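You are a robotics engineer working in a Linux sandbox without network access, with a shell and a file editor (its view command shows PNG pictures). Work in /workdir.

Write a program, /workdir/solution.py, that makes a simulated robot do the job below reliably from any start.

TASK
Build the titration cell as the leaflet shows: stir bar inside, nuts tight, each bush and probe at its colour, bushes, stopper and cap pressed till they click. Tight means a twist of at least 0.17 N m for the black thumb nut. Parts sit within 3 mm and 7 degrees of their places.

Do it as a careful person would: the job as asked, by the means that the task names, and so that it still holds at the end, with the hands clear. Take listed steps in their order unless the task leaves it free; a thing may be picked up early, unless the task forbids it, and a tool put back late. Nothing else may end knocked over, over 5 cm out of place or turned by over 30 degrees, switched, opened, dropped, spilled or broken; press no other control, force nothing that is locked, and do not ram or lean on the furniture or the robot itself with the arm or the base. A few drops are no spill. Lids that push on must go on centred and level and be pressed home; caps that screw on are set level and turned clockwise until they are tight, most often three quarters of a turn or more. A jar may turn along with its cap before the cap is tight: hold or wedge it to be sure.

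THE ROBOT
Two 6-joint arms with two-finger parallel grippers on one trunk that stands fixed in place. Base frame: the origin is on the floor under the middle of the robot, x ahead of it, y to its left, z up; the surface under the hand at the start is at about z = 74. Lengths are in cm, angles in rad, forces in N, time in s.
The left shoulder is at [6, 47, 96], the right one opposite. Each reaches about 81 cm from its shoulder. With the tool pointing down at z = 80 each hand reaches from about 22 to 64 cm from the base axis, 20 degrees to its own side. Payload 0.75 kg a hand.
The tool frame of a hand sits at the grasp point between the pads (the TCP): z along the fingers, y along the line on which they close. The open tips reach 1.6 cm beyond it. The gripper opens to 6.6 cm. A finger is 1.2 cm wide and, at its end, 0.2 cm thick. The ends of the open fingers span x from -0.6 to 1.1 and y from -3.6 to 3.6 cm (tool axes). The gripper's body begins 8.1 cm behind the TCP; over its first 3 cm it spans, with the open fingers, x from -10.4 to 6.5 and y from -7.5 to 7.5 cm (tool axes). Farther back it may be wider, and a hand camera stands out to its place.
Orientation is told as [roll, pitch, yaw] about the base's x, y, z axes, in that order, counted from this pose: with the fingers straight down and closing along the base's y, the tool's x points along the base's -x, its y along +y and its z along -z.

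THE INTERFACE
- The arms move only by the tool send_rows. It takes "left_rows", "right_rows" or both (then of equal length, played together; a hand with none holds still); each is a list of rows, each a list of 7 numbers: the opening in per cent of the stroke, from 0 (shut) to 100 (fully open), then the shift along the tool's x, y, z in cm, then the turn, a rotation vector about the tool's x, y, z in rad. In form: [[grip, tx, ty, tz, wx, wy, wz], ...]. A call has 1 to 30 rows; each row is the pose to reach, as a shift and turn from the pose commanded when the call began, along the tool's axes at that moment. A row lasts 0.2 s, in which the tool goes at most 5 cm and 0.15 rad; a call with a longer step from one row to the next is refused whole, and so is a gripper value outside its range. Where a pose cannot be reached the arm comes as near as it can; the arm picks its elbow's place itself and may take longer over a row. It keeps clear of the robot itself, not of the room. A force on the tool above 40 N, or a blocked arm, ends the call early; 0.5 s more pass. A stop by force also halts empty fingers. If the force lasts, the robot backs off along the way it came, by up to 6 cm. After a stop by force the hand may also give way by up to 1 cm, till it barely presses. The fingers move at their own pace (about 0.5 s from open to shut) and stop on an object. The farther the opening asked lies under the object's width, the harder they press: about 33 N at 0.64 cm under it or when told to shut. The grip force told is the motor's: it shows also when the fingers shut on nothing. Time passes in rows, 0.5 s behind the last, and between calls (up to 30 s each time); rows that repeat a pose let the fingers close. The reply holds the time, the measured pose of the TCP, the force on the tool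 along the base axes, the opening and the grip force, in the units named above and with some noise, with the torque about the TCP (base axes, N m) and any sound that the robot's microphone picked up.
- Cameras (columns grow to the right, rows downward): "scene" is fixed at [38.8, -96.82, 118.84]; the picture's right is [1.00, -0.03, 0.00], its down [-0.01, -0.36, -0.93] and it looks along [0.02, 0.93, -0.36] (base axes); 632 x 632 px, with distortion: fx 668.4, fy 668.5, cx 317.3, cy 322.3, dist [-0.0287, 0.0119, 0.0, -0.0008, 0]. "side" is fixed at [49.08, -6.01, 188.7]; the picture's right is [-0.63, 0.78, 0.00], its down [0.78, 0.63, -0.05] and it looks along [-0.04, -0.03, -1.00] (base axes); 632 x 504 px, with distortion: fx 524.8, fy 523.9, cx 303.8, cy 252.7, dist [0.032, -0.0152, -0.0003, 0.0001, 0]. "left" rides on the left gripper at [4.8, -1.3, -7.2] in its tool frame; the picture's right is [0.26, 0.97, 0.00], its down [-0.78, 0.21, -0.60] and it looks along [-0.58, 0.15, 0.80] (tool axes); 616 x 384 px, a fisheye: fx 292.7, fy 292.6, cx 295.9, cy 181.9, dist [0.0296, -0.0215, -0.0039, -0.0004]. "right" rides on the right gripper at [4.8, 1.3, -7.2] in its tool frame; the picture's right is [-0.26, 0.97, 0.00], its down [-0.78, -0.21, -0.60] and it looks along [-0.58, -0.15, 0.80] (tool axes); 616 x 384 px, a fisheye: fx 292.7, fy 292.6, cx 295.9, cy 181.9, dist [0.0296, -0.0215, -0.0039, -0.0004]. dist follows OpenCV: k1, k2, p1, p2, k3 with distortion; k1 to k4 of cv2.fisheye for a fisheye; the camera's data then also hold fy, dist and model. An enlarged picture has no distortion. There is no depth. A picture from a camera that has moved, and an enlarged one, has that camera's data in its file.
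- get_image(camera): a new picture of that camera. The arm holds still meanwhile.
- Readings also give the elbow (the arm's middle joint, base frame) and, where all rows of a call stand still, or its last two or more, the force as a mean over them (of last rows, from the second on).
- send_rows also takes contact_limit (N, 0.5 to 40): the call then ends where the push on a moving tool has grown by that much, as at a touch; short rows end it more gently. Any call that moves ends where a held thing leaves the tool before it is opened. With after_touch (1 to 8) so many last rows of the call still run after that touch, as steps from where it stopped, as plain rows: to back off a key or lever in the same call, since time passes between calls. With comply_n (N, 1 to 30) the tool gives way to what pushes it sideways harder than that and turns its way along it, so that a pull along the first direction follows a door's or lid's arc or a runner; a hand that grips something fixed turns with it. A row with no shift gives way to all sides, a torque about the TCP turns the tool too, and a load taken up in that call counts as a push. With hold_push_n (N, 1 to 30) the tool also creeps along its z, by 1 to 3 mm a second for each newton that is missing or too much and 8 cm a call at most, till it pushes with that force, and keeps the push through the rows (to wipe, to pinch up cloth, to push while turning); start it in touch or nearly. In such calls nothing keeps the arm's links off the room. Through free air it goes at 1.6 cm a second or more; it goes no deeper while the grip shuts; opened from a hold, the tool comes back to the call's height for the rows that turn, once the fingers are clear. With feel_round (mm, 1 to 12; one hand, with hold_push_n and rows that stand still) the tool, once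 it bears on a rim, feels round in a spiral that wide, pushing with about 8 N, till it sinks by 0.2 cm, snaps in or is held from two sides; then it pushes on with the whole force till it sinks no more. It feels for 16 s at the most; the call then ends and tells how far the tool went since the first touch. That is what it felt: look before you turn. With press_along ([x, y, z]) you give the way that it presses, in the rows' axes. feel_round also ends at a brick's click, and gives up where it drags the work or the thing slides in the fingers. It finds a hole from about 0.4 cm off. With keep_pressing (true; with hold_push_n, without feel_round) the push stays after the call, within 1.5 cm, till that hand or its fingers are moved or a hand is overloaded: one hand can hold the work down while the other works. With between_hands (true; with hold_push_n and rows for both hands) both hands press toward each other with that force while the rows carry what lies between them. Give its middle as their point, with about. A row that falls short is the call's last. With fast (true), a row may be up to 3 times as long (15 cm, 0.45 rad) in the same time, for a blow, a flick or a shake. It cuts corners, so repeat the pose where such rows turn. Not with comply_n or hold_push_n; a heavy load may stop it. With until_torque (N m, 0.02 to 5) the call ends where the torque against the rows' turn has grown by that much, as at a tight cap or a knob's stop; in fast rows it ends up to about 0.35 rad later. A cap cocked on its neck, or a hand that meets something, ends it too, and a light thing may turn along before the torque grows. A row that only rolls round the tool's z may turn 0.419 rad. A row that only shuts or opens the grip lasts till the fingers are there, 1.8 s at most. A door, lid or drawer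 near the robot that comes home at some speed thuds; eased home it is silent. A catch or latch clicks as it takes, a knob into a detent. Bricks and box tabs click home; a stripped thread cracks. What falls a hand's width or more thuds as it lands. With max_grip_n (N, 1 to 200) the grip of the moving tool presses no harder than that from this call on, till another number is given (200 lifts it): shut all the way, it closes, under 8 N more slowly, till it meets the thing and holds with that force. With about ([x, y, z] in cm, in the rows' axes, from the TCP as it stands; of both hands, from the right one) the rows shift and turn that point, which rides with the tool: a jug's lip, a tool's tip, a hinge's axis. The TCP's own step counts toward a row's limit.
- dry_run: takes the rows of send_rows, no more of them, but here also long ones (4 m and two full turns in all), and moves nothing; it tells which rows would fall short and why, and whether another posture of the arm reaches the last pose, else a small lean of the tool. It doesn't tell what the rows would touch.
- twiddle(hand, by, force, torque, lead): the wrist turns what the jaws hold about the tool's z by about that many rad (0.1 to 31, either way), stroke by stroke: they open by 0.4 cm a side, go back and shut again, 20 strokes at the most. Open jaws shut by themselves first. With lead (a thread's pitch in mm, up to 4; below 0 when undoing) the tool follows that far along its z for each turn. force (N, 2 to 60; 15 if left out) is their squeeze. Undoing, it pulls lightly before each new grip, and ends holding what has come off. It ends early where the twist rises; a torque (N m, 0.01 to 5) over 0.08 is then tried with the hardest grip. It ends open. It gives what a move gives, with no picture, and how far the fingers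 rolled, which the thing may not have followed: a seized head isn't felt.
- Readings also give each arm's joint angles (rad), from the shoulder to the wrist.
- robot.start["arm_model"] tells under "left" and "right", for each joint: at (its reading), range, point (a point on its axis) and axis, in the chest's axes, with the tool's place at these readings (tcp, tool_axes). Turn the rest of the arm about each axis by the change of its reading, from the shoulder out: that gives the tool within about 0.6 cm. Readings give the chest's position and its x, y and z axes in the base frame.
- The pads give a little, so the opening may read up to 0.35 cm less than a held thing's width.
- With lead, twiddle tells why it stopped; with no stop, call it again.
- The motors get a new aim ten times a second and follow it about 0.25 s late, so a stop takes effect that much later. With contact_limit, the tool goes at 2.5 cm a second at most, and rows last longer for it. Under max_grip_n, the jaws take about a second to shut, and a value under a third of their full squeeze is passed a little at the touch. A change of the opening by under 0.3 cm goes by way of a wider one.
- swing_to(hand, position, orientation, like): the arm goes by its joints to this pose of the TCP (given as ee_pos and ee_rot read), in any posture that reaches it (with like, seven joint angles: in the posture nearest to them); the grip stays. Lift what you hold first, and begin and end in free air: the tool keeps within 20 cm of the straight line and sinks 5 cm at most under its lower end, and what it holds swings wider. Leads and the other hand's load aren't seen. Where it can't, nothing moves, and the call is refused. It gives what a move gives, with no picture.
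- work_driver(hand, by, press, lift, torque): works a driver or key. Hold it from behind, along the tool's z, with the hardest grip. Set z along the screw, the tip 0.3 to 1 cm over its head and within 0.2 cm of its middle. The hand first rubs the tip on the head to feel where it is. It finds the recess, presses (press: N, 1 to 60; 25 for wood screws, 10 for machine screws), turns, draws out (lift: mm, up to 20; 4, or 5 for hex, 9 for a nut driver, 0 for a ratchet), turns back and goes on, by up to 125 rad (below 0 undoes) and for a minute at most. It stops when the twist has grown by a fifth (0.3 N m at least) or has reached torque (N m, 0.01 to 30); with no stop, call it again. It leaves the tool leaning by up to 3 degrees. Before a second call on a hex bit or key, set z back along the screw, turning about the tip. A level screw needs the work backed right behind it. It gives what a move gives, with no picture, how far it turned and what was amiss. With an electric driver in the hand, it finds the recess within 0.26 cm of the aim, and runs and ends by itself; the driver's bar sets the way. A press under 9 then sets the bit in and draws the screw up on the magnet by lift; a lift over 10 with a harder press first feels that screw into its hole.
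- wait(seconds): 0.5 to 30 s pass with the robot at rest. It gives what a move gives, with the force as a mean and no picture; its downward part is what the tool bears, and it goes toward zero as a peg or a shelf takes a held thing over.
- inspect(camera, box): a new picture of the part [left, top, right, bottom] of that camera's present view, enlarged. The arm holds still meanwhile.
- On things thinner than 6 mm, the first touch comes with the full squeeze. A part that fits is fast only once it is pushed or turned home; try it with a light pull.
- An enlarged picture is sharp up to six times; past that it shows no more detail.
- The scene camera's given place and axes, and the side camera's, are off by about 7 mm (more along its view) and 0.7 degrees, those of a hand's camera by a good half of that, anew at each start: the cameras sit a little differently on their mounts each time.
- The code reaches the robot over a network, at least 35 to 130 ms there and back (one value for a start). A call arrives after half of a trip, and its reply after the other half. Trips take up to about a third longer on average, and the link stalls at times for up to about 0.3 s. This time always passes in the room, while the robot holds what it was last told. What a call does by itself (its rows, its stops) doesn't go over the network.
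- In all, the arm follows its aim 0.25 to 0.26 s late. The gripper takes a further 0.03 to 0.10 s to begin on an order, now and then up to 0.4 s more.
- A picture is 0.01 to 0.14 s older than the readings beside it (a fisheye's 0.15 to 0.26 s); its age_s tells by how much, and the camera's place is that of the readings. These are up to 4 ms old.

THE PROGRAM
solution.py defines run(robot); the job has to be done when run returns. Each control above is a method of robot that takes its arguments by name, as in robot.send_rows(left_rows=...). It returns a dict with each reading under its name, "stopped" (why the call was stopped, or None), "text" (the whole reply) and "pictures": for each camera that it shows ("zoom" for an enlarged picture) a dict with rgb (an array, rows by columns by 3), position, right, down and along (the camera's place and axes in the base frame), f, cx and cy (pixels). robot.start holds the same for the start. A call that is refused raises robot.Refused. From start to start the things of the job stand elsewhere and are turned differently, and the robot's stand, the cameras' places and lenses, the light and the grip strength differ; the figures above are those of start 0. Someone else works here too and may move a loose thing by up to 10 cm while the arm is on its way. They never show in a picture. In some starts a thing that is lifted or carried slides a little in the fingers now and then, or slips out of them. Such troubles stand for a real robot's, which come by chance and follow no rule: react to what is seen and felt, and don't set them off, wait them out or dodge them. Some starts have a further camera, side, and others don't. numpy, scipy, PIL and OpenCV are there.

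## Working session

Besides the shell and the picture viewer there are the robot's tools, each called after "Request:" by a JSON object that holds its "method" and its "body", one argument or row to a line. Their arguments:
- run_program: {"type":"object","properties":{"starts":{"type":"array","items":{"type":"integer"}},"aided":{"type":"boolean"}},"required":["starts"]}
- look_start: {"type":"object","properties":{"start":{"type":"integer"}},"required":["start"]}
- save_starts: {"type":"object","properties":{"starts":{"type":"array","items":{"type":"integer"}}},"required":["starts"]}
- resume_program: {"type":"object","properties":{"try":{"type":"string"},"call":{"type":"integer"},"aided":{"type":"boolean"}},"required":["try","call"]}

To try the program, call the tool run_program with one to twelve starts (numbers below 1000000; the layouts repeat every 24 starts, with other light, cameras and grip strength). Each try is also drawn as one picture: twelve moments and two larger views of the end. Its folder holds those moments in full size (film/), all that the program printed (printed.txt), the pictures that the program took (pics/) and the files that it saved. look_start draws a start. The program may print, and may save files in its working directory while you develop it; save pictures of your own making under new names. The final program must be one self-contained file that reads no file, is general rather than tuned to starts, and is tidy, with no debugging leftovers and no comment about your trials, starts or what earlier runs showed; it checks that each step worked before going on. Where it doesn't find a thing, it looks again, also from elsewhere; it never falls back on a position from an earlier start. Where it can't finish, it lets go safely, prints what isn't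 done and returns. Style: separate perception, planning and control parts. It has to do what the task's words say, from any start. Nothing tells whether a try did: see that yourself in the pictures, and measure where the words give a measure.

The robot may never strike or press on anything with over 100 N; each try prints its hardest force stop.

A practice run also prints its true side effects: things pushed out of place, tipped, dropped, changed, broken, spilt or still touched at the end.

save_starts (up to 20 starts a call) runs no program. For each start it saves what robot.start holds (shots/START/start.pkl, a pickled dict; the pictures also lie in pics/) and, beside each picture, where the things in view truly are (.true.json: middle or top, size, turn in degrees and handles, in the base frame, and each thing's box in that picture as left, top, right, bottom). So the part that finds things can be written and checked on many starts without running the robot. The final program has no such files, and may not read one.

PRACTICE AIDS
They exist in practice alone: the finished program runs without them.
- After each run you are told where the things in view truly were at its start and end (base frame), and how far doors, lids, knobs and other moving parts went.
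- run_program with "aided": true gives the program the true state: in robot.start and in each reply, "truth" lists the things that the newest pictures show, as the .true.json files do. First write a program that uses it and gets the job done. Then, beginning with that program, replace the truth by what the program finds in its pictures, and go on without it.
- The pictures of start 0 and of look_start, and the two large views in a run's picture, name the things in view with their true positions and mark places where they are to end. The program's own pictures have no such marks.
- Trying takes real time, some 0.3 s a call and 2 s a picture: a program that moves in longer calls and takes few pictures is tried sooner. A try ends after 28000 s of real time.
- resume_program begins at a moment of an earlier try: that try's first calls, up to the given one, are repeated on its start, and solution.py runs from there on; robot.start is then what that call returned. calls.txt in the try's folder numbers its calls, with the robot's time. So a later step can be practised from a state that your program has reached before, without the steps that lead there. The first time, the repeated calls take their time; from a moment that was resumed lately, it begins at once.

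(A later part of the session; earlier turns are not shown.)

```bash
cd /workdir && cat src/b_things.py
```

```text
# ======================================================================================
# The things of the job, and the gripper
# ======================================================================================

TABLE = 74.0

LIGHT = np.full(3, 1 / 3)
DARK = -LIGHT
EITHER = np.full(3, 9.0)
SLATE = np.array([-0.7, -1.3, 2.0])
HUE = {"red": np.array([1.0, -0.5, -0.5]), "green": np.array([-0.8, 1.0, -0.2]),
       "blue": np.array([-0.8, -0.2, 1.0]), "yellow": np.array([0.5, 0.5, -1.0]),
       "orange": np.array([1.0, 0.0, -1.0]), "purple": np.array([1.0, -2.0, 1.0])}

# The cell and its lid: x runs to the rear, y to the left; the origin lies under the middle.
STUDS = np.array([[1.4, 7.8], [1.4, -7.8]])
PORTS = {colour: 3.3 * rot_z(k * 2 * np.pi / 5)[:2, 0]
         for k, colour in enumerate(["blue", "orange", "green", "red", "yellow"])}
PLATE_TOP, VESSEL_FLOOR, POST_TOP, STUD_TOP = 3.4, 3.85, 10.0, 12.15
VESSEL_RADIUS = 4.63
LID_TOP, BOSS_TOP = 1.0, 3.0
SPIGOT, BUSH_TOP, STEM = 1.0, 2.2, 1.4
RACK_TOP, RACK_SPAN = 6.8, 12.0
LEAFLET = 12.0              # how far behind the cell's middle the leaflet may begin
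THREAD_PITCH = 0.1


def rod(radius, z0, z1, chamfer=0.0):
    return [(radius, z0), (radius, z1 - chamfer)] + [(radius - chamfer, z1)] * (chamfer > 0)


def cell_shape():
    shape = Shape(0.4)
    shape.prism(rectangle(6.52, 9.53), PLATE_TOP - 0.4, PLATE_TOP, SLATE, rims=(ORIGIN, None))
    shape.prism(rectangle(6.15, 9.12), 0.0, PLATE_TOP - 0.4, ORIGIN, rims=(DARK, None))
    shape.lathe([(5.6, PLATE_TOP), (5.6, PLATE_TOP + 1.02)], DARK, solid=False)
    shape.solids.append(slab(circle(5.6, 32), PLATE_TOP, VESSEL_FLOOR))
    shape.rim(5.0, POST_TOP + 0.03, (0, 1), (1, 0), LIGHT, LIGHT)
    shape.paint(VESSEL_RADIUS, POST_TOP + 0.03, DARK)
    inner, outer = circle(VESSEL_RADIUS, 16), circle(5.1, 16)
    shape.glass = [slab(np.vstack([inner[[k - 1, k]], outer[[k - 1, k]]]), PLATE_TOP, POST_TOP)
                   for k in range(16)]
    shape.spacing = 0.25
    for at in STUDS:
        shape.lathe([(0.635, PLATE_TOP), (0.635, POST_TOP)], EITHER, at, top=LIGHT)
        shape.lathe(rod(0.29, POST_TOP, STUD_TOP + 0.05, 0.1), EITHER, at, ends=(False, True))
    return shape.finished()


def lid_shape():
    shape = Shape(0.3)
    rim = outline(np.vstack([circle(5.4, 72), *(circle(1.3, 24, at) for at in STUDS)]))
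    shape.prism(rim, 0.0, LID_TOP, LIGHT, top=LIGHT)
    shape.spacing = 0.2
    for colour, at in PORTS.items():
        shape.paint(1.32, LID_TOP, HUE[colour], at)
        shape.paint(1.02, LID_TOP, -HUE[colour], at)
    shape.lathe([(0.9, LID_TOP), (0.9, BOSS_TOP)], EITHER, top=LIGHT, ends=(False, True))
    return shape.finished()


def stack(*sections):
    """A turned part; each section is a profile with its contrast."""
    shape = Shape(0.15)
    for k, (profile, look) in enumerate(sections):
        below = sections[k - 1][0][-1][0] if k else 0.0
        above = sections[k + 1][0][0][0] if k + 1 < len(sections) else 0.0
        shape.lathe(profile, look, top=LIGHT, ends=(below < profile[0][0], above < profile[-1][0]))
    return shape.finished()


def laid(shape):
    """How a turned part lies on its side: on the face of its hull under its middle."""
    corners = shape.hull.corners
    side = np.c_[np.hypot(corners[:, 0], corners[:, 1]), corners[:, 2]]
    planes = ConvexHull(np.vstack([side, side * [-1, 1]])).equations
    planes = planes[planes[:, 0] > 0.9]
    pieces = shape.solids + shape.glass
    weight = np.average([piece.middle[2] for piece in pieces],
                        weights=[ConvexHull(piece.corners).volume for piece in pieces])
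    out, along, offset = planes[np.argmax(planes[:, 1] * weight + planes[:, 2])]
    return Pose([0, 0, -offset], rot_y(np.pi / 2 + np.arctan2(along, out)))


@dataclass(eq=False)
class Kind:
    """A sort of part. Its origin is the middle of the end that goes in first; z is its axis."""
    shape: Shape
    colour: str
    band: tuple                 # the stretch of its axis within which the fingertips hold it
    width: float                # its width there
    entry: float = 0.0          # its way from the first touch to its seat
    sides: int = 0              # how many turns about its axis look alike; 0 for a round part
    clicks: bool = False
    thread: float = 0.0         # the last stretch of that way, which has to be screwed down
    stands: bool = True         # whether it can stand on the table
    rests: dict = field(default_factory=dict)

    def __post_init__(self):
        self.length = self.shape.hull.corners[:, 2].max()
        self.mark = UP * np.mean(self.band)
        self.spin_slack = {0: 0.0, 1: 0.09, 6: 0.35}[self.sides]    # how far a look may err in spin
        if self.stands:
            self.rests["upright"] = Pose()
        if self.sides != 1:
            self.rests["lying"] = laid(self.shape)
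        if self.stands and self.sides != 1:
            self.rests["overturned"] = Pose(UP * self.length, rot_y(np.pi))
        self.first_rest = next(iter(self.rests))    # the way in which it is laid out

    def centred(self, rest):
        """Its pose in a way to rest, with the middle of its colour over the origin."""
        middle = UP * self.length / 2 if self.stands else self.mark
        return self.rests[rest].shifted(-self.rests[rest](middle) * [1, 1, 0])

    def pinched(self, hold):
        """For its pose in tool axes: its width between the pads, and its point midway."""
        endwise = abs(hold.axis[1]) > 0.5
        return (self.length, UP * self.length / 2) if endwise else (self.width, self.mark)


def bush_kind(colour):
    shape = stack((rod(0.77, 0, SPIGOT), HUE[colour]), (rod(0.99, SPIGOT, BUSH_TOP), HUE[colour]))
    return Kind(shape, colour, (SPIGOT + 0.55, BUSH_TOP), 1.98, SPIGOT, clicks=True)


def tipped(radius, length):
    return [(radius - 0.08, 0.0), (radius, 0.12), (radius, length)]


def probe_kind(colour, shaft, shaft_radius, radius, body, pin, pin_radius, sides=0, core=None):
    """A probe; core is the profile of what shows inside a shaft of glass."""
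    top = shaft + body
    shape = Shape(0.15).lathe(tipped(shaft_radius, shaft), EITHER, ends=(True, False),
                              solid=not core)
    if core:
        shape.lathe(core, EITHER).glass.append(slab(circle(shaft_radius, 16), 0.0, shaft))
    if sides:
        shape.prism(circle(radius, sides), shaft, top - 0.1, HUE[colour])
    else:
        shape.lathe(rod(radius, shaft, top, 0.1), HUE[colour])
    shape.lathe(rod(pin_radius, top, top + pin, 0.07), EITHER, ends=(False, True)).finished()
    return Kind(shape, colour, (shaft + 0.6, top - 0.1), 2 * radius, shaft, sides, stands=False,
                rests={"racked": Pose(UP * (RACK_TOP - shaft))})


def tube_kind(shaft=3.2):
    shape = stack((tipped(0.45, shaft), EITHER), (rod(0.8, shaft, shaft + 0.8), HUE["orange"]))
    shape.lathe(rod(0.66, shaft + 1.0, shaft + 3.5), HUE["orange"], ends=(False, True))
    shape.lathe(rod(0.8, shaft + 3.5, shaft + 4.2), EITHER, ends=(False, True), solid=False)
    shape.glass.append(slab(circle(0.8, 16), shaft + 0.8, shaft + 4.2))
    return Kind(shape.finished(), "orange", (shaft + 0.6, shaft + 4.0), 1.6, shaft, stands=False,
                rests={"racked": Pose(UP * (RACK_TOP - shaft))})


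CELL = cell_shape()
BLOCK = Shape(0.2).prism(rectangle(2.0, 2.0, rounding=0.3), 0.0, 2.2, EITHER, top=EITHER)
BLOCK.paint(0.5, 2.2, DARK).finished()
VESSEL = Shape(solids=[slab(circle(5.0, 16), PLATE_TOP, POST_TOP)])
SOCKET = Shape(solids=[slab(circle(2.5, 8), 0.0, RACK_TOP)])
LID = Kind(lid_shape(), "white", (LID_TOP + 0.5, BOSS_TOP), 1.8, STUD_TOP - POST_TOP, sides=1)
BAR = Kind(Shape(0.15).lathe([(0.34, 0), (0.485, 0.3), (0.485, 3), (0.34, 3.3)], LIGHT).finished(),
           "white", (0.3, 3.0), 0.9, stands=False)
NUT = Kind(stack((rod(0.72, 0, 0.4), DARK), (rod(1.24, 0.4, 1.5), DARK)).paint(0.34, 1.5, DARK),
           "black", (0.5, 1.5), 2.5, STUD_TOP - POST_TOP - LID_TOP, thread=0.62)
STOPPER = Kind(stack((rod(0.51, 0, STEM), EITHER), (rod(0.79, STEM, 3.0, 0.13), HUE["purple"])),
               "purple", (STEM + 0.55, 2.9), 1.6, STEM, clicks=True)
CAP = Kind(stack((rod(1.1, 0, 1.3, 0.09), HUE["orange"]))
           .rim(0.8, 0, (-0.01, -1), (0.01, -1), ORIGIN, EITHER),
           "orange", (0.45, 1.3), 2.2, 0.8, clicks=True)
BUSHES = {colour: bush_kind(colour) for colour in PORTS}
PROBES = {"blue": probe_kind("blue", 6.2, 0.5, 0.75, 3.4, 0.8, 0.45, core=rod(0.15, 0.4, 6.2)),
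          "yellow": probe_kind("yellow", 6.2, 0.25, 0.7, 2.4, 1.0, 0.3),
          "green": probe_kind("green", 6.2, 0.4, 0.7, 2.4, 1.0, 0.3, core=rod(0.35, 0.1, 1.25)),
          "red": probe_kind("red", 5.8, 0.3, 0.7, 2.4, 1.0, 0.3, sides=6),
          "orange": tube_kind()}


class Part(Body):
    """A loose part, and the seat on another body where it belongs."""

    def __init__(self, name, kind, host, seat):
        super().__init__(name, kind.shape)
        self.kind, self.host, self.seat = kind, host, Pose(seat)
        self.fitted, self.last_seen = False, None
        self.leg = None         # the leg of its way that was last begun
        self.misses = 0         # how often it would not go into its seat
        self.tried = []         # the tool poses in which it could not be taken
        self.mirages = []       # the places where it seemed to be, but was not on a closer look

    def lose(self, near):
        self.pose, self.last_seen, self.fitted = None, near, False

    def doubt(self):
        self.mirages.append(self.middle)
        self.lose(self.middle)

    def vain_looks(self, point):
        return sum(flat_distance(point, mirage) < 2.0 for mirage in self.mirages)

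    @property
    def home(self):
        return self.host.pose @ self.seat

    def home_for(self, pose):
        """Of the poses in which it sits right, the one nearest to a pose."""
        home, sides = self.home, self.kind.sides
        spin = (home.inverse() @ pose.turned(rot_between(pose.axis, home.axis), pose.p)).yaw
        return home.spun(spin - wrap(spin * sides) / sides if sides else spin)

    def height_of(self, pose):
        """How far over its seat it is at a pose."""
        return self.home.inverse()(pose.p)[2]

    @property
    def is_started(self):
        """Whether it stands in the mouth of its seat, or deeper."""
        local = self.home.inverse() @ self.pose
        if self.kind is BAR:
            middle = local(BAR.mark)
            return np.hypot(*middle[:2]) < VESSEL_RADIUS and middle[2] < 1.0
        mouth = local(UP * (self.kind.entry - local.p[2]))
        return (local.p[2] < self.kind.entry - 0.1 and local.tilt < 0.2
                and np.hypot(*mouth[:2]) < 0.3)

    @property
    def is_down(self):
        """Whether it sits as deep in its seat as pushing takes it."""
        corners = self.shape.hull.corners
        rise = (self.home.inverse() @ self.pose)(corners)[:, 2] - corners[:, 2]
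        leeway = 0.35 if self.kind is LID else 0.18
        return self.is_started and rise.max() < self.kind.thread + leeway


def parts_list(cell):
    """The parts, grouped by the leaflet's steps and in their order."""
    bar = Part("stir bar", BAR, cell, UP * VESSEL_FLOOR)
    lid = Part("lid", LID, cell, UP * POST_TOP)
    nuts = [Part(f"{side} thumb nut", NUT, cell, [*at, POST_TOP + LID_TOP])
            for side, at in zip(("left", "right"), STUDS)]
    bushes = {colour: Part(f"{colour} bush", kind, lid, [*PORTS[colour], LID_TOP - SPIGOT])
              for colour, kind in BUSHES.items()}
    stopper = Part("stopper", STOPPER, lid, UP * (BOSS_TOP - STEM))
    probes = {colour: Part(f"{colour} probe", kind, bushes[colour], UP * (BUSH_TOP - kind.entry))
              for colour, kind in PROBES.items()}
    cap = Part("cap", CAP, probes["orange"], UP * (PROBES["orange"].length - CAP.entry))
    return [[bar], [lid], nuts, list(bushes.values()), [stopper], list(probes.values()), [cap]]


# The gripper, in tool axes.
STROKE = 6.6
FINGERTIP = np.array([0.38, 0.0, 1.63])
PAD = np.array([FINGERTIP[0], 0.0, 0.75])
FINGER_TIP = np.array([[0.87, 0.22], [-0.11, 0.22], [-0.11, 0.0], [0.87, 0.0]])
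FINGER_BASE = np.array([[1.8, 2.5], [-1.67, 2.5], [-1.67, 0.38], [1.8, 0.38]])
FINGER_BASE_Z = -3.3
PALM = Shape(solids=[slab(rectangle(3.4, 7.5), -11.1, -8.1),
                     slab(rectangle(1.8, 2.5, (4.8, 0)), -10.0, -7.0),
                     slab(rectangle(2.7, 2.3, (-7.7, 0)), -12.5, -8.1),
                     slab(rectangle(4.5, 3.3, (-2.0, 0)), -15.0, -10.0),
                     slab(circle(3.6, 8), -22.5, -11.0)], halo=0.5)
ARM_BASES = [slab(circle(7.5, 8, (6, y)), 83.0, 99.0) for y in (-47, 47)]
BENCH = Body("bench", Shape(solids=[slab(rectangle(3.0, 60.0, (15.5, 0)), 80.0, 83.6), *ARM_BASES]),
             Pose())
FOREARM = Shape(solids=[slab(circle(3.4, 8), -2.0, 31.0)], halo=0.5)


@lru_cache(maxsize=None)
def finger_shape(width):
    """Both fingers, open by width."""
    shape = Shape(0.12, halo=0.1)
    for side in (1, -1):
        base, tip = (((corners + [0, width / 2]) * [1, side])[::side]
                     for corners in (FINGER_BASE, FINGER_TIP))
        shape.loft(at_height(base, FINGER_BASE_Z), at_height(tip, FINGERTIP[2]), DARK,
                   rims=(ORIGIN, None))
        shape.solids.append(Solid([(sign * x, side * (y + width / 2), z) for sign in (-1, 1)
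                                   for x, y1, z in ((1.9, 2.5, FINGER_BASE_Z), (2.9, 3.0, -4.6),
                                                    (2.9, 3.0, -5.6), (2.2, 3.0, -8.1))
                                   for y in (0.3, y1)]))
    shape.edges = shape.edges[shape.edges[:, 0, 2] > -1.8]
    return shape.finished()
```

```bash
cd /workdir && cat src/f_planning.py
```

```text
# ======================================================================================
# Planning: where to look from, how to hold a part and which way to carry it
# ======================================================================================

# Heights over the table at which the hand may travel, each with the gap that it must keep there.
TRAVEL_LEVELS = [*((level, 2.5) for level in (4, 7, 10, 13, 15.5, 18, 20.5, 24)), (28, 1.0)]
HOVER = 3.5                 # how far over a part on the table the hand waits
PICK_PLAY, NARROW_PLAY, RELEASE_PLAY = 1.8, 1.1, 0.8    # how far the fingers open beyond a part
LEG_COST, ASKEW_COST = 2.7, 6.5
STROKE_STEP = 0.12          # rad between the tool poses that turn a nut
SPINS = rot_z(np.arange(24) * np.pi / 12)


def gap_between(moving, fixed, most):
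    return min(most, *(a.gap_to(b, most) for a in moving for b in fixed))


def clearance(moving, fixed, most):
    """The least gap between two lists of bodies, or of the first above the table."""
    return min(gap_between(moving, fixed, most), *(body.bottom - TABLE for body in moving))


def excess(value, limit):
    return np.maximum(value - limit, 0.0)


def pinch(lean, heading, at, floor):
    """The tool pose with the pads over a point and the fingertips just at a floor."""
    R = leaning(lean, heading)
    lowest = (at_height(FINGER_TIP, FINGERTIP[2]) @ R[2]).min()
    return Pose([*(at - R @ PAD)[:2], floor - lowest], R)


@lru_cache(maxsize=None)
def grasps(kind):
    """Tool poses in a part's frame; spinning them about its axis gives all the ways to hold it."""
    leans, (low, high) = np.radians([0, 10, 20, 28, 35, 42, 48, 54, 62, 70]), kind.band
    floors = [] if kind is BAR else np.arange(low, max(high - 1.2, low + 0.1), 0.7)
    found = [pinch(lean, 0.0, ORIGIN, floor) for lean in leans for floor in floors]
    if "lying" in kind.rests:
        rest = kind.rests["lying"]
        found += [rest.inverse() @ pinch(lean, heading, rest(kind.mark + UP * along), 0.15)
                  for along in ((0.0, -0.8, 0.8) if kind is BAR else (0.0,))
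                  for lean in leans[:7] for heading in (0.0, np.pi)]
    if "overturned" in kind.rests:
        floor = kind.length - high + 0.3
        found += [kind.rests["overturned"].inverse() @ pinch(lean, 0.0, ORIGIN, floor)
                  for lean in leans[2:8]]
    return found


def cramped_grasps(kind):
    """Tool poses in the frame of a lying part that take it off its middle, or by its ends."""
    rest, ends = kind.rests["lying"], kind.length < STROKE - PICK_PLAY
    spots = [(kind.mark + UP * along, 0.0) for along in (-0.85, -0.55, -0.25, 0.25)]
    return [rest.inverse() @ pinch(lean, heading + back, rest(at), 0.15)
            for at, heading in spots + [(UP * kind.length / 2, np.pi / 2)] * int(ends)
            for lean in np.radians([0, 15, 30, 45]) for back in (0.0, np.pi)]


def strain(q):
    """How ill postures suit fine work: near a limit, stretched, or with the wrist in line."""
    bend = q[..., 2] - ELBOW_STRAIGHT
    cost = ((excess(0.9, bend) / 0.25) ** 2 + 3.0 * excess(0.35, np.abs(q[..., 4]))
            + 0.2 * q[..., 3] ** 2 + 0.1 * q[..., 5] ** 2)
    feasible = (bend > 0.3) & ((q > JOINT_LOW + 0.12) & (q < JOINT_HIGH - 0.12)).all(-1)
    return np.where(feasible, cost, np.inf)


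class Place:
    """A pose of a part, with the cost of each way to hold it there: by arm, grasp and spin.

    The part comes or goes straight up by rise. Costs grow as ways are checked for room.
    """

    def __init__(self, planner, part, pose, rise, ways=None, is_last=False, extra=0.0):
        self.planner, self.part, self.pose, self.rise = planner, part, pose, rise
        self.is_last, self.plays = is_last, {}
        ways = ways or grasps(part.kind)
        self.R = pose.R @ SPINS @ np.array([way.R for way in ways])[:, None]
        self.p = pose(np.einsum("sij,gj->gsi", SPINS, [way.p for way in ways]))
        self.cost = np.full((len(planner.arms), *self.p.shape[:2]), np.inf)
        level = (np.abs(self.R[..., 2, 1]) < 0.1) & (self.R[..., 2, 2] < -0.25)
        p, R = self.p[level], self.R[level]
        hand = planner.hand_cost(p, R) + extra
        for cost, arm in zip(self.cost, planner.arms):
            low = arm.linkage.solve(p, R)
            high = arm.linkage.solve(p + UP * rise, R, low)
            flips = np.where(low[:, 4] * high[:, 4] > 0, (low[:, 3] - high[:, 3]) ** 2, np.inf)
            cost[level] = hand + flips + (strain(low) + strain(high)) / 2

    def tool(self, way):
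        return Pose(self.p[way[1:]], self.R[way[1:]])

    def width(self, way):
        return self.part.kind.pinched(self.tool(way).inverse() @ self.pose)[0]

    def crowding(self, way, play):
        """What the things nearby cost a way, with the fingers wider than the part by a play."""
        arm, part = self.planner.arms[way[0]], self.part
        fixed, gaps = self.planner.obstacles(arm, part, idle=True), []
        for height in (0.0, *np.linspace(0.35, self.rise, 7)):
            tool = self.tool(way).raised(height)
            fingers, *rest = arm.linkage.bodies(arm.linkage.solve(tool.p, tool.R),
                                                self.width(way) + play, arm.side)
            near = clearance([fingers], fixed, 0.5)
            far = clearance(rest, [*fixed, part.at(self.pose)], 2.5)
            if near < 0.05 or far < 0.6:
                return np.inf
            gaps.append((near, far))
        near, far = np.min(gaps[1:], 0)
        risk = 4.0 * (0.5 - near)
        if not self.is_last:
            risk += 6.0 * (0.5 - near) + 60.0 * excess(0.3, near)
        return risk + 0.6 * (2.5 - far) - 0.2

    def check(self, way):
        """Chooses the fingers' play for a way and adds its crowding; True if done before."""
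        if way in self.plays:
            return True
        play = RELEASE_PLAY if self.is_last else PICK_PLAY
        cost = self.crowding(way, play)
        if cost > 1.0 and not self.is_last:
            cost, play = min((cost, play), (self.crowding(way, NARROW_PLAY) + 1.0, NARROW_PLAY))
        self.cost[way] += cost
        self.plays[way] = play
        return False


class Leg:
    """The cheapest way to carry a part from one place to another in one hold."""

    def __init__(self, start, end):
        self.start, self.end = start, end
        sides = start.part.kind.sides or len(SPINS)
        a, b = (place.cost.reshape(*place.cost.shape[:2], sides, -1) for place in (start, end))
        total = a.min(2) + b.min(2)
        arm, grasp, turn = map(int, np.unravel_index(total.argmin(), total.shape))
        self.ways = [(arm, grasp, int(side[arm, grasp, :, turn].argmin()) * total.shape[2] + turn)
                     for side in (a, b)]
        self.cost, self.arm = total[arm, grasp, turn] + LEG_COST, start.planner.arms[arm]

    def check(self):
        return self.start.check(self.ways[0]) and self.end.check(self.ways[1])

    @property
    def pick(self):
        return self.start.tool(self.ways[0])

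    @property
    def opening(self):
        return self.start.width(self.ways[0]) + self.start.plays[self.ways[0]]

    @property
    def hold(self):
        """The part's pose in the tool's frame."""
        return self.pick.inverse() @ self.start.pose

    @property
    def goal(self):
        """The part's pose at the end."""
        return self.end.tool(self.ways[1]) @ self.hold


def ranked(routes):
    """The legs of the open ones among some routes, each a list of places, the cheapest first."""
    heap = [(0.0, k) for k in range(len(routes))]
    while heap:
        known, k = heapq.heappop(heap)
        legs = [Leg(a, b) for a, b in zip(routes[k], routes[k][1:])]
        cost = sum(leg.cost for leg in legs)
        if cost < np.inf:
            if cost <= known + 1e-9 and all(leg.check() for leg in legs):
                yield legs
            else:
                heapq.heappush(heap, (cost, k))


def cheapest(routes):
    return next(ranked(routes), [])


class Planner:
    """Chooses postures and ways for the arms from what is known of the world."""

    def __init__(self, arms, world):
        self.arms, self.world = arms, world

    def viewing(self, arm, target, distance, slant, lean, swerve=0.0):
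        """Joint angles from which the camera sees a target, slanting from straight down."""
        heading = bearing(target - arm.linkage.shoulder) + swerve
        R = leaning(lean, heading)
        eye = target - distance * leaning(slant, heading)[:, 2]
        tool = arm.linkage.within_reach(Pose(eye - R @ arm.mount.p, R))
        return arm.linkage.solve(tool.p, tool.R)

    def watching(self, arm):
        """The posture in which an idle arm looks on."""
        return self.viewing(arm, self.world.cell.pose.p + UP * 12.0, 35.0, 1.15, 0.95)

    def aside(self, arm):
        """A posture on the arm's own side, out of the other one's way."""
        target = np.array([36.0, 0.8 * arm.linkage.shoulder[1], TABLE])
        return self.viewing(arm, target, 38.0, 0.35, 0.1)

    def overview(self, arm):
        """A posture from which the middle of the table shows."""
        return self.viewing(arm, np.array([50.0, 0.0, TABLE]), 48.0, 0.7, 0.3)

    def tour(self, arm):
        """Postures from which to see the cell from all round, and the arm's half of the table."""
        cell, side = self.world.cell.pose.p, np.sign(arm.linkage.shoulder[1])
        near = [(34, 0.8, 0.5, 0.0), (27, 0.55, 0.25, 0.55), (27, 0.95, 0.7, 0.55),
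                (24, 0.95, 0.7, 0.0), (27, 0.95, 0.7, -0.55), (27, 0.55, 0.25, -0.55)]
        far = [(6, 27), (-12, 31), (-12, 12)]
        return ([self.viewing(arm, cell + UP * 6.0, distance, slant, lean, swerve * side)
                 for distance, slant, lean, swerve in near]
                + [self.viewing(arm, cell + [x, y * side, 0], 33.0, 0.35, 0.1) for x, y in far])

    def round_trip(self, arm, place):
        """Postures from which to see what lies around a place on the table."""
        return [self.viewing(arm, place, distance, slant, slant - 0.3, swerve)
                for distance, slant, swerve in ((30, 0.3, 0.0), (29, 0.6, 0.6), (29, 0.6, -0.6))]

    def haunts(self, part):
        """The places on the table round which to look for a part, the likeliest first."""
        places = list(self.world.cell.pose.p + at_height(
            [[-12, 22], [3, 22], [-15, -3], [-12, -27], [5, -27]], 0.0))
        if part.last_seen is None:
            return places
        places.sort(key=lambda place: flat_distance(place, part.last_seen))
        return [np.array([*part.last_seen[:2], TABLE]), *places]

    def in_order(self, parts):
        """The parts of a step, with the seats farthest from the rack's arm first."""
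        shoulder = self.arms[1].linkage.shoulder
        return sorted(parts, key=lambda part: -flat_distance(part.home.p, shoulder))

    def obstacles(self, arm, load=None, idle=False):
        """What an arm must keep clear of; with idle, the other arm is taken to be looking on."""
        other = arm.other
        bodies = (other.linkage.bodies(self.watching(other), STROKE, other.side) if idle
                  else other.bodies())
        return [body for body in (*self.world.bodies, *bodies, BENCH) if body is not load]

    def hand_cost(self, p, R):
        """What tool poses cost for their lean, for lying low and for nearing the leaflet."""
        corners = p[:, None] + np.einsum("nij,cj->nci", R, PALM.hull.corners)
        height = corners[..., 2] - TABLE
        limit = np.maximum(self.world.cell.pose.p[0] + LEAFLET, p[:, :1] + 1.0)
        behind = (corners[..., 0] - 0.3 * height - limit).max(1)
        cost = (1.5 * (np.arccos(np.minimum(-R[:, 2, 2], 1.0)) - 0.5) ** 2
                + 0.3 * excess(3.0, height.min(1)) + excess(behind, 0.0))
        return np.where((height.min(1) > 0.6) & (behind < 3.0), cost, np.inf)

    def goals(self, part):
        """The places that count as a part's own.

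        The bar is let go of as low over the vessel's floor as the fingers get: in the middle and
        in line with the studs, or else, if that is out of reach, in line with an arm.
        """
        if part.kind is not BAR:
            return [Place(self, part, part.home, part.kind.entry + 1.2, is_last=True)]
        ways = [(part.home.spun(np.pi / 2), 0.0)]
        for arm, ahead in itertools.product(self.arms, (0.0, 0.8, 1.6, 2.2)):
            heading = rot_z(bearing(part.home.p - arm.linkage.shoulder))
            ways.append((Pose(part.home.p, heading) @ Pose([ahead, 0, 0]), ASKEW_COST + ahead))
        return [Place(self, part, (pose @ BAR.centred("lying")).raised(fall),
                      POST_TOP - VESSEL_FLOOR, is_last=True,
                      extra=cost + 1.3 * fall + 5.0 * excess(fall, 3.5))
                for pose, cost in ways for fall in np.arange(0.3, 4.8, 0.4)]

    def in_place(self, part):
        """The leg by which a part that has come to be in its seat is taken there and pressed."""
        return next(iter(cheapest([[goal] * 2 for goal in self.goals(part)[:1]])), None)

    def relays(self, part, rests, ways=None):
        """Free places on the table where a part may be set down and taken anew, by spot."""
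        kind, ground = part.kind, self.world.ground
        others = np.vstack([body.pose(body.shape.skin[::4]) for body in self.world.bodies
                            if body is not part]) * [1, 1, 0] + UP * (TABLE + 0.5)
        hull, room, spots = kind.shape.hull, (1.5 if kind is LID else 3.5), []
        rested = [Pose(R=rot_z(part.pose.yaw + turn * np.pi / 6)) @ kind.rests[rest]
                  for rest in rests
                  for turn in range(12 if kind.sides == 1 or rest == "lying" else 1)]
        for at in [part.pose.p[:2], *(ground.middle[:2] + grid(span(20, 5), span(45, 5)))]:
            near = others[np.linalg.norm(others[:, :2] - at, axis=1) < hull.radius * 2 + room]
            poses = [pose.shifted([*at, TABLE]) for pose in rested]
            spots.append([Place(self, part, pose, HOVER, ways) for pose in poses
                          if ground.distance(pose(hull.corners)).max() < 1.0
                          and hull.distance(pose.inverse()(near)).min(initial=room) >= room])
        return spots

    def route(self, part):
        """The legs by which a part gets to its own place."""
        kind = part.kind
        racked = "racked" in kind.rests and part.pose.tilt < 0.5
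        start = Place(self, part, part.pose, kind.entry + 0.8 if racked else HOVER)
        for tool in part.tried:
            start.cost[:, (start.R * tool.R).sum((-1, -2)) > 2.85] += 3.0
        goals = self.goals(part)
        routes = [[start, goal] for goal in goals]
        legs = cheapest(routes)
        if racked or legs and legs[0].cost < 2 * LEG_COST - 0.5:
            return legs
        goals = [leg.end for leg, in itertools.islice(ranked([[goal] * 2 for goal in goals]), 12)]
        upright = kind.stands and part.pose.tilt < 2.0
        spots = self.relays(part, ["upright" if upright else "lying"])
        legs = cheapest(routes + [[start, relay, goal]
                                  for spot in spots for relay in spot for goal in goals])
        if legs:
            return legs
        spots = self.relays(part, [rest for rest in kind.rests if rest in ("upright", "lying")])
        return cheapest([[start, first, second, goal] for spot in spots for goal in goals[:1]
                         for first, second in itertools.permutations(spot, 2)])

    def way_out(self, part):
        """The leg that takes a part which has come to lie against something to a free place."""
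        if abs(part.pose.axis[2]) > 0.5:
            return []
        ways = cramped_grasps(part.kind)
        start = Place(self, part, part.pose, HOVER, ways)
        return cheapest([[start, relay] for spot in self.relays(part, ["lying"], ways)
                         for relay in spot])

    def arc(self, arm, nut, lean, limit):
        """The tool poses, clockwise, in which an arm can hold a nut with a lean, up to a cost."""
        at, tools = nut.home.p, []
        ahead = bearing(at - arm.linkage.shoulder)
        for sense in (1, -1):
            tools.reverse()
            q = arm.linkage.solve(at, leaning(lean, ahead))
            for turn in np.arange(sense < 0, 14) * STROKE_STEP * sense:
                tool = pinch(lean, ahead + turn, at, at[2] + NUT.band[0])
                before, q = q, arm.linkage.solve(tool.p + UP * 0.6, tool.R, q)
                if (strain(q) + self.hand_cost(tool.p[None], tool.R[None])[0] > limit
                        or abs(q[4]) < 0.25 or turn and np.abs(q - before).max() > 0.3):
                    break
                tools.append(tool)
        return tools

    def stroke(self, nut):
        """The arm that can turn a nut farthest in one go, and its tool poses for that."""
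        for limit in (1.3, 2.5, 4.0, 7.0):
            arcs = [(np.cos(lean), arm, self.arc(arm, nut, lean, limit))
                    for arm in self.arms for lean in np.radians(np.arange(5, 56, 5))]
            _, arm, tools = max(arcs, key=lambda arc: arc[0] * len(arc[2]))
            if len(tools) > 8:
                break
        return arm, tools

    def swings(self, arm, goal):
        """Pairs of postures over the arm's own and over a goal, with a clear swing between."""
        def moving(q):
            bodies = arm.linkage.bodies(q, max(arm.width, arm.opening), arm.side)
            return bodies + ([arm.load.at(bodies[0].pose @ arm.hold)] if arm.load else [])

        def lifted(q, level):
            height = max(0.0, TABLE + level - min(body.bottom for body in moving(q)))
            tool = arm.linkage.within_reach(arm.linkage.tool(q).raised(height))
            step = wrap(arm.linkage.solve(tool.p, tool.R, q) - q)
            return np.clip(q + step, JOINT_LOW + 0.03, JOINT_HIGH - 0.03) if height else q

        def passes_other(a, b, gap):
            return all(gap_between(moving(q), other, 1.0) > gap
                       for q in arm.linkage.straight_way(a, b))

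        fixed, other = self.obstacles(arm, arm.load), arm.other.bodies()
        least = gap_between(moving(arm.q), other, 0.6) - 0.1
        for level, gap in TRAVEL_LEVELS:
            a, b = lifted(arm.q, level), lifted(goal, level)
            way = np.linspace(a, b, int(np.abs(b - a) @ [25, 25, 15, 5, 5, 3]) + 3)
            if (all(clearance(moving(q), fixed, gap) >= gap for q in way)
                    and passes_other(arm.q, a, least) and passes_other(b, goal, 0.5)):
                yield a, b
```

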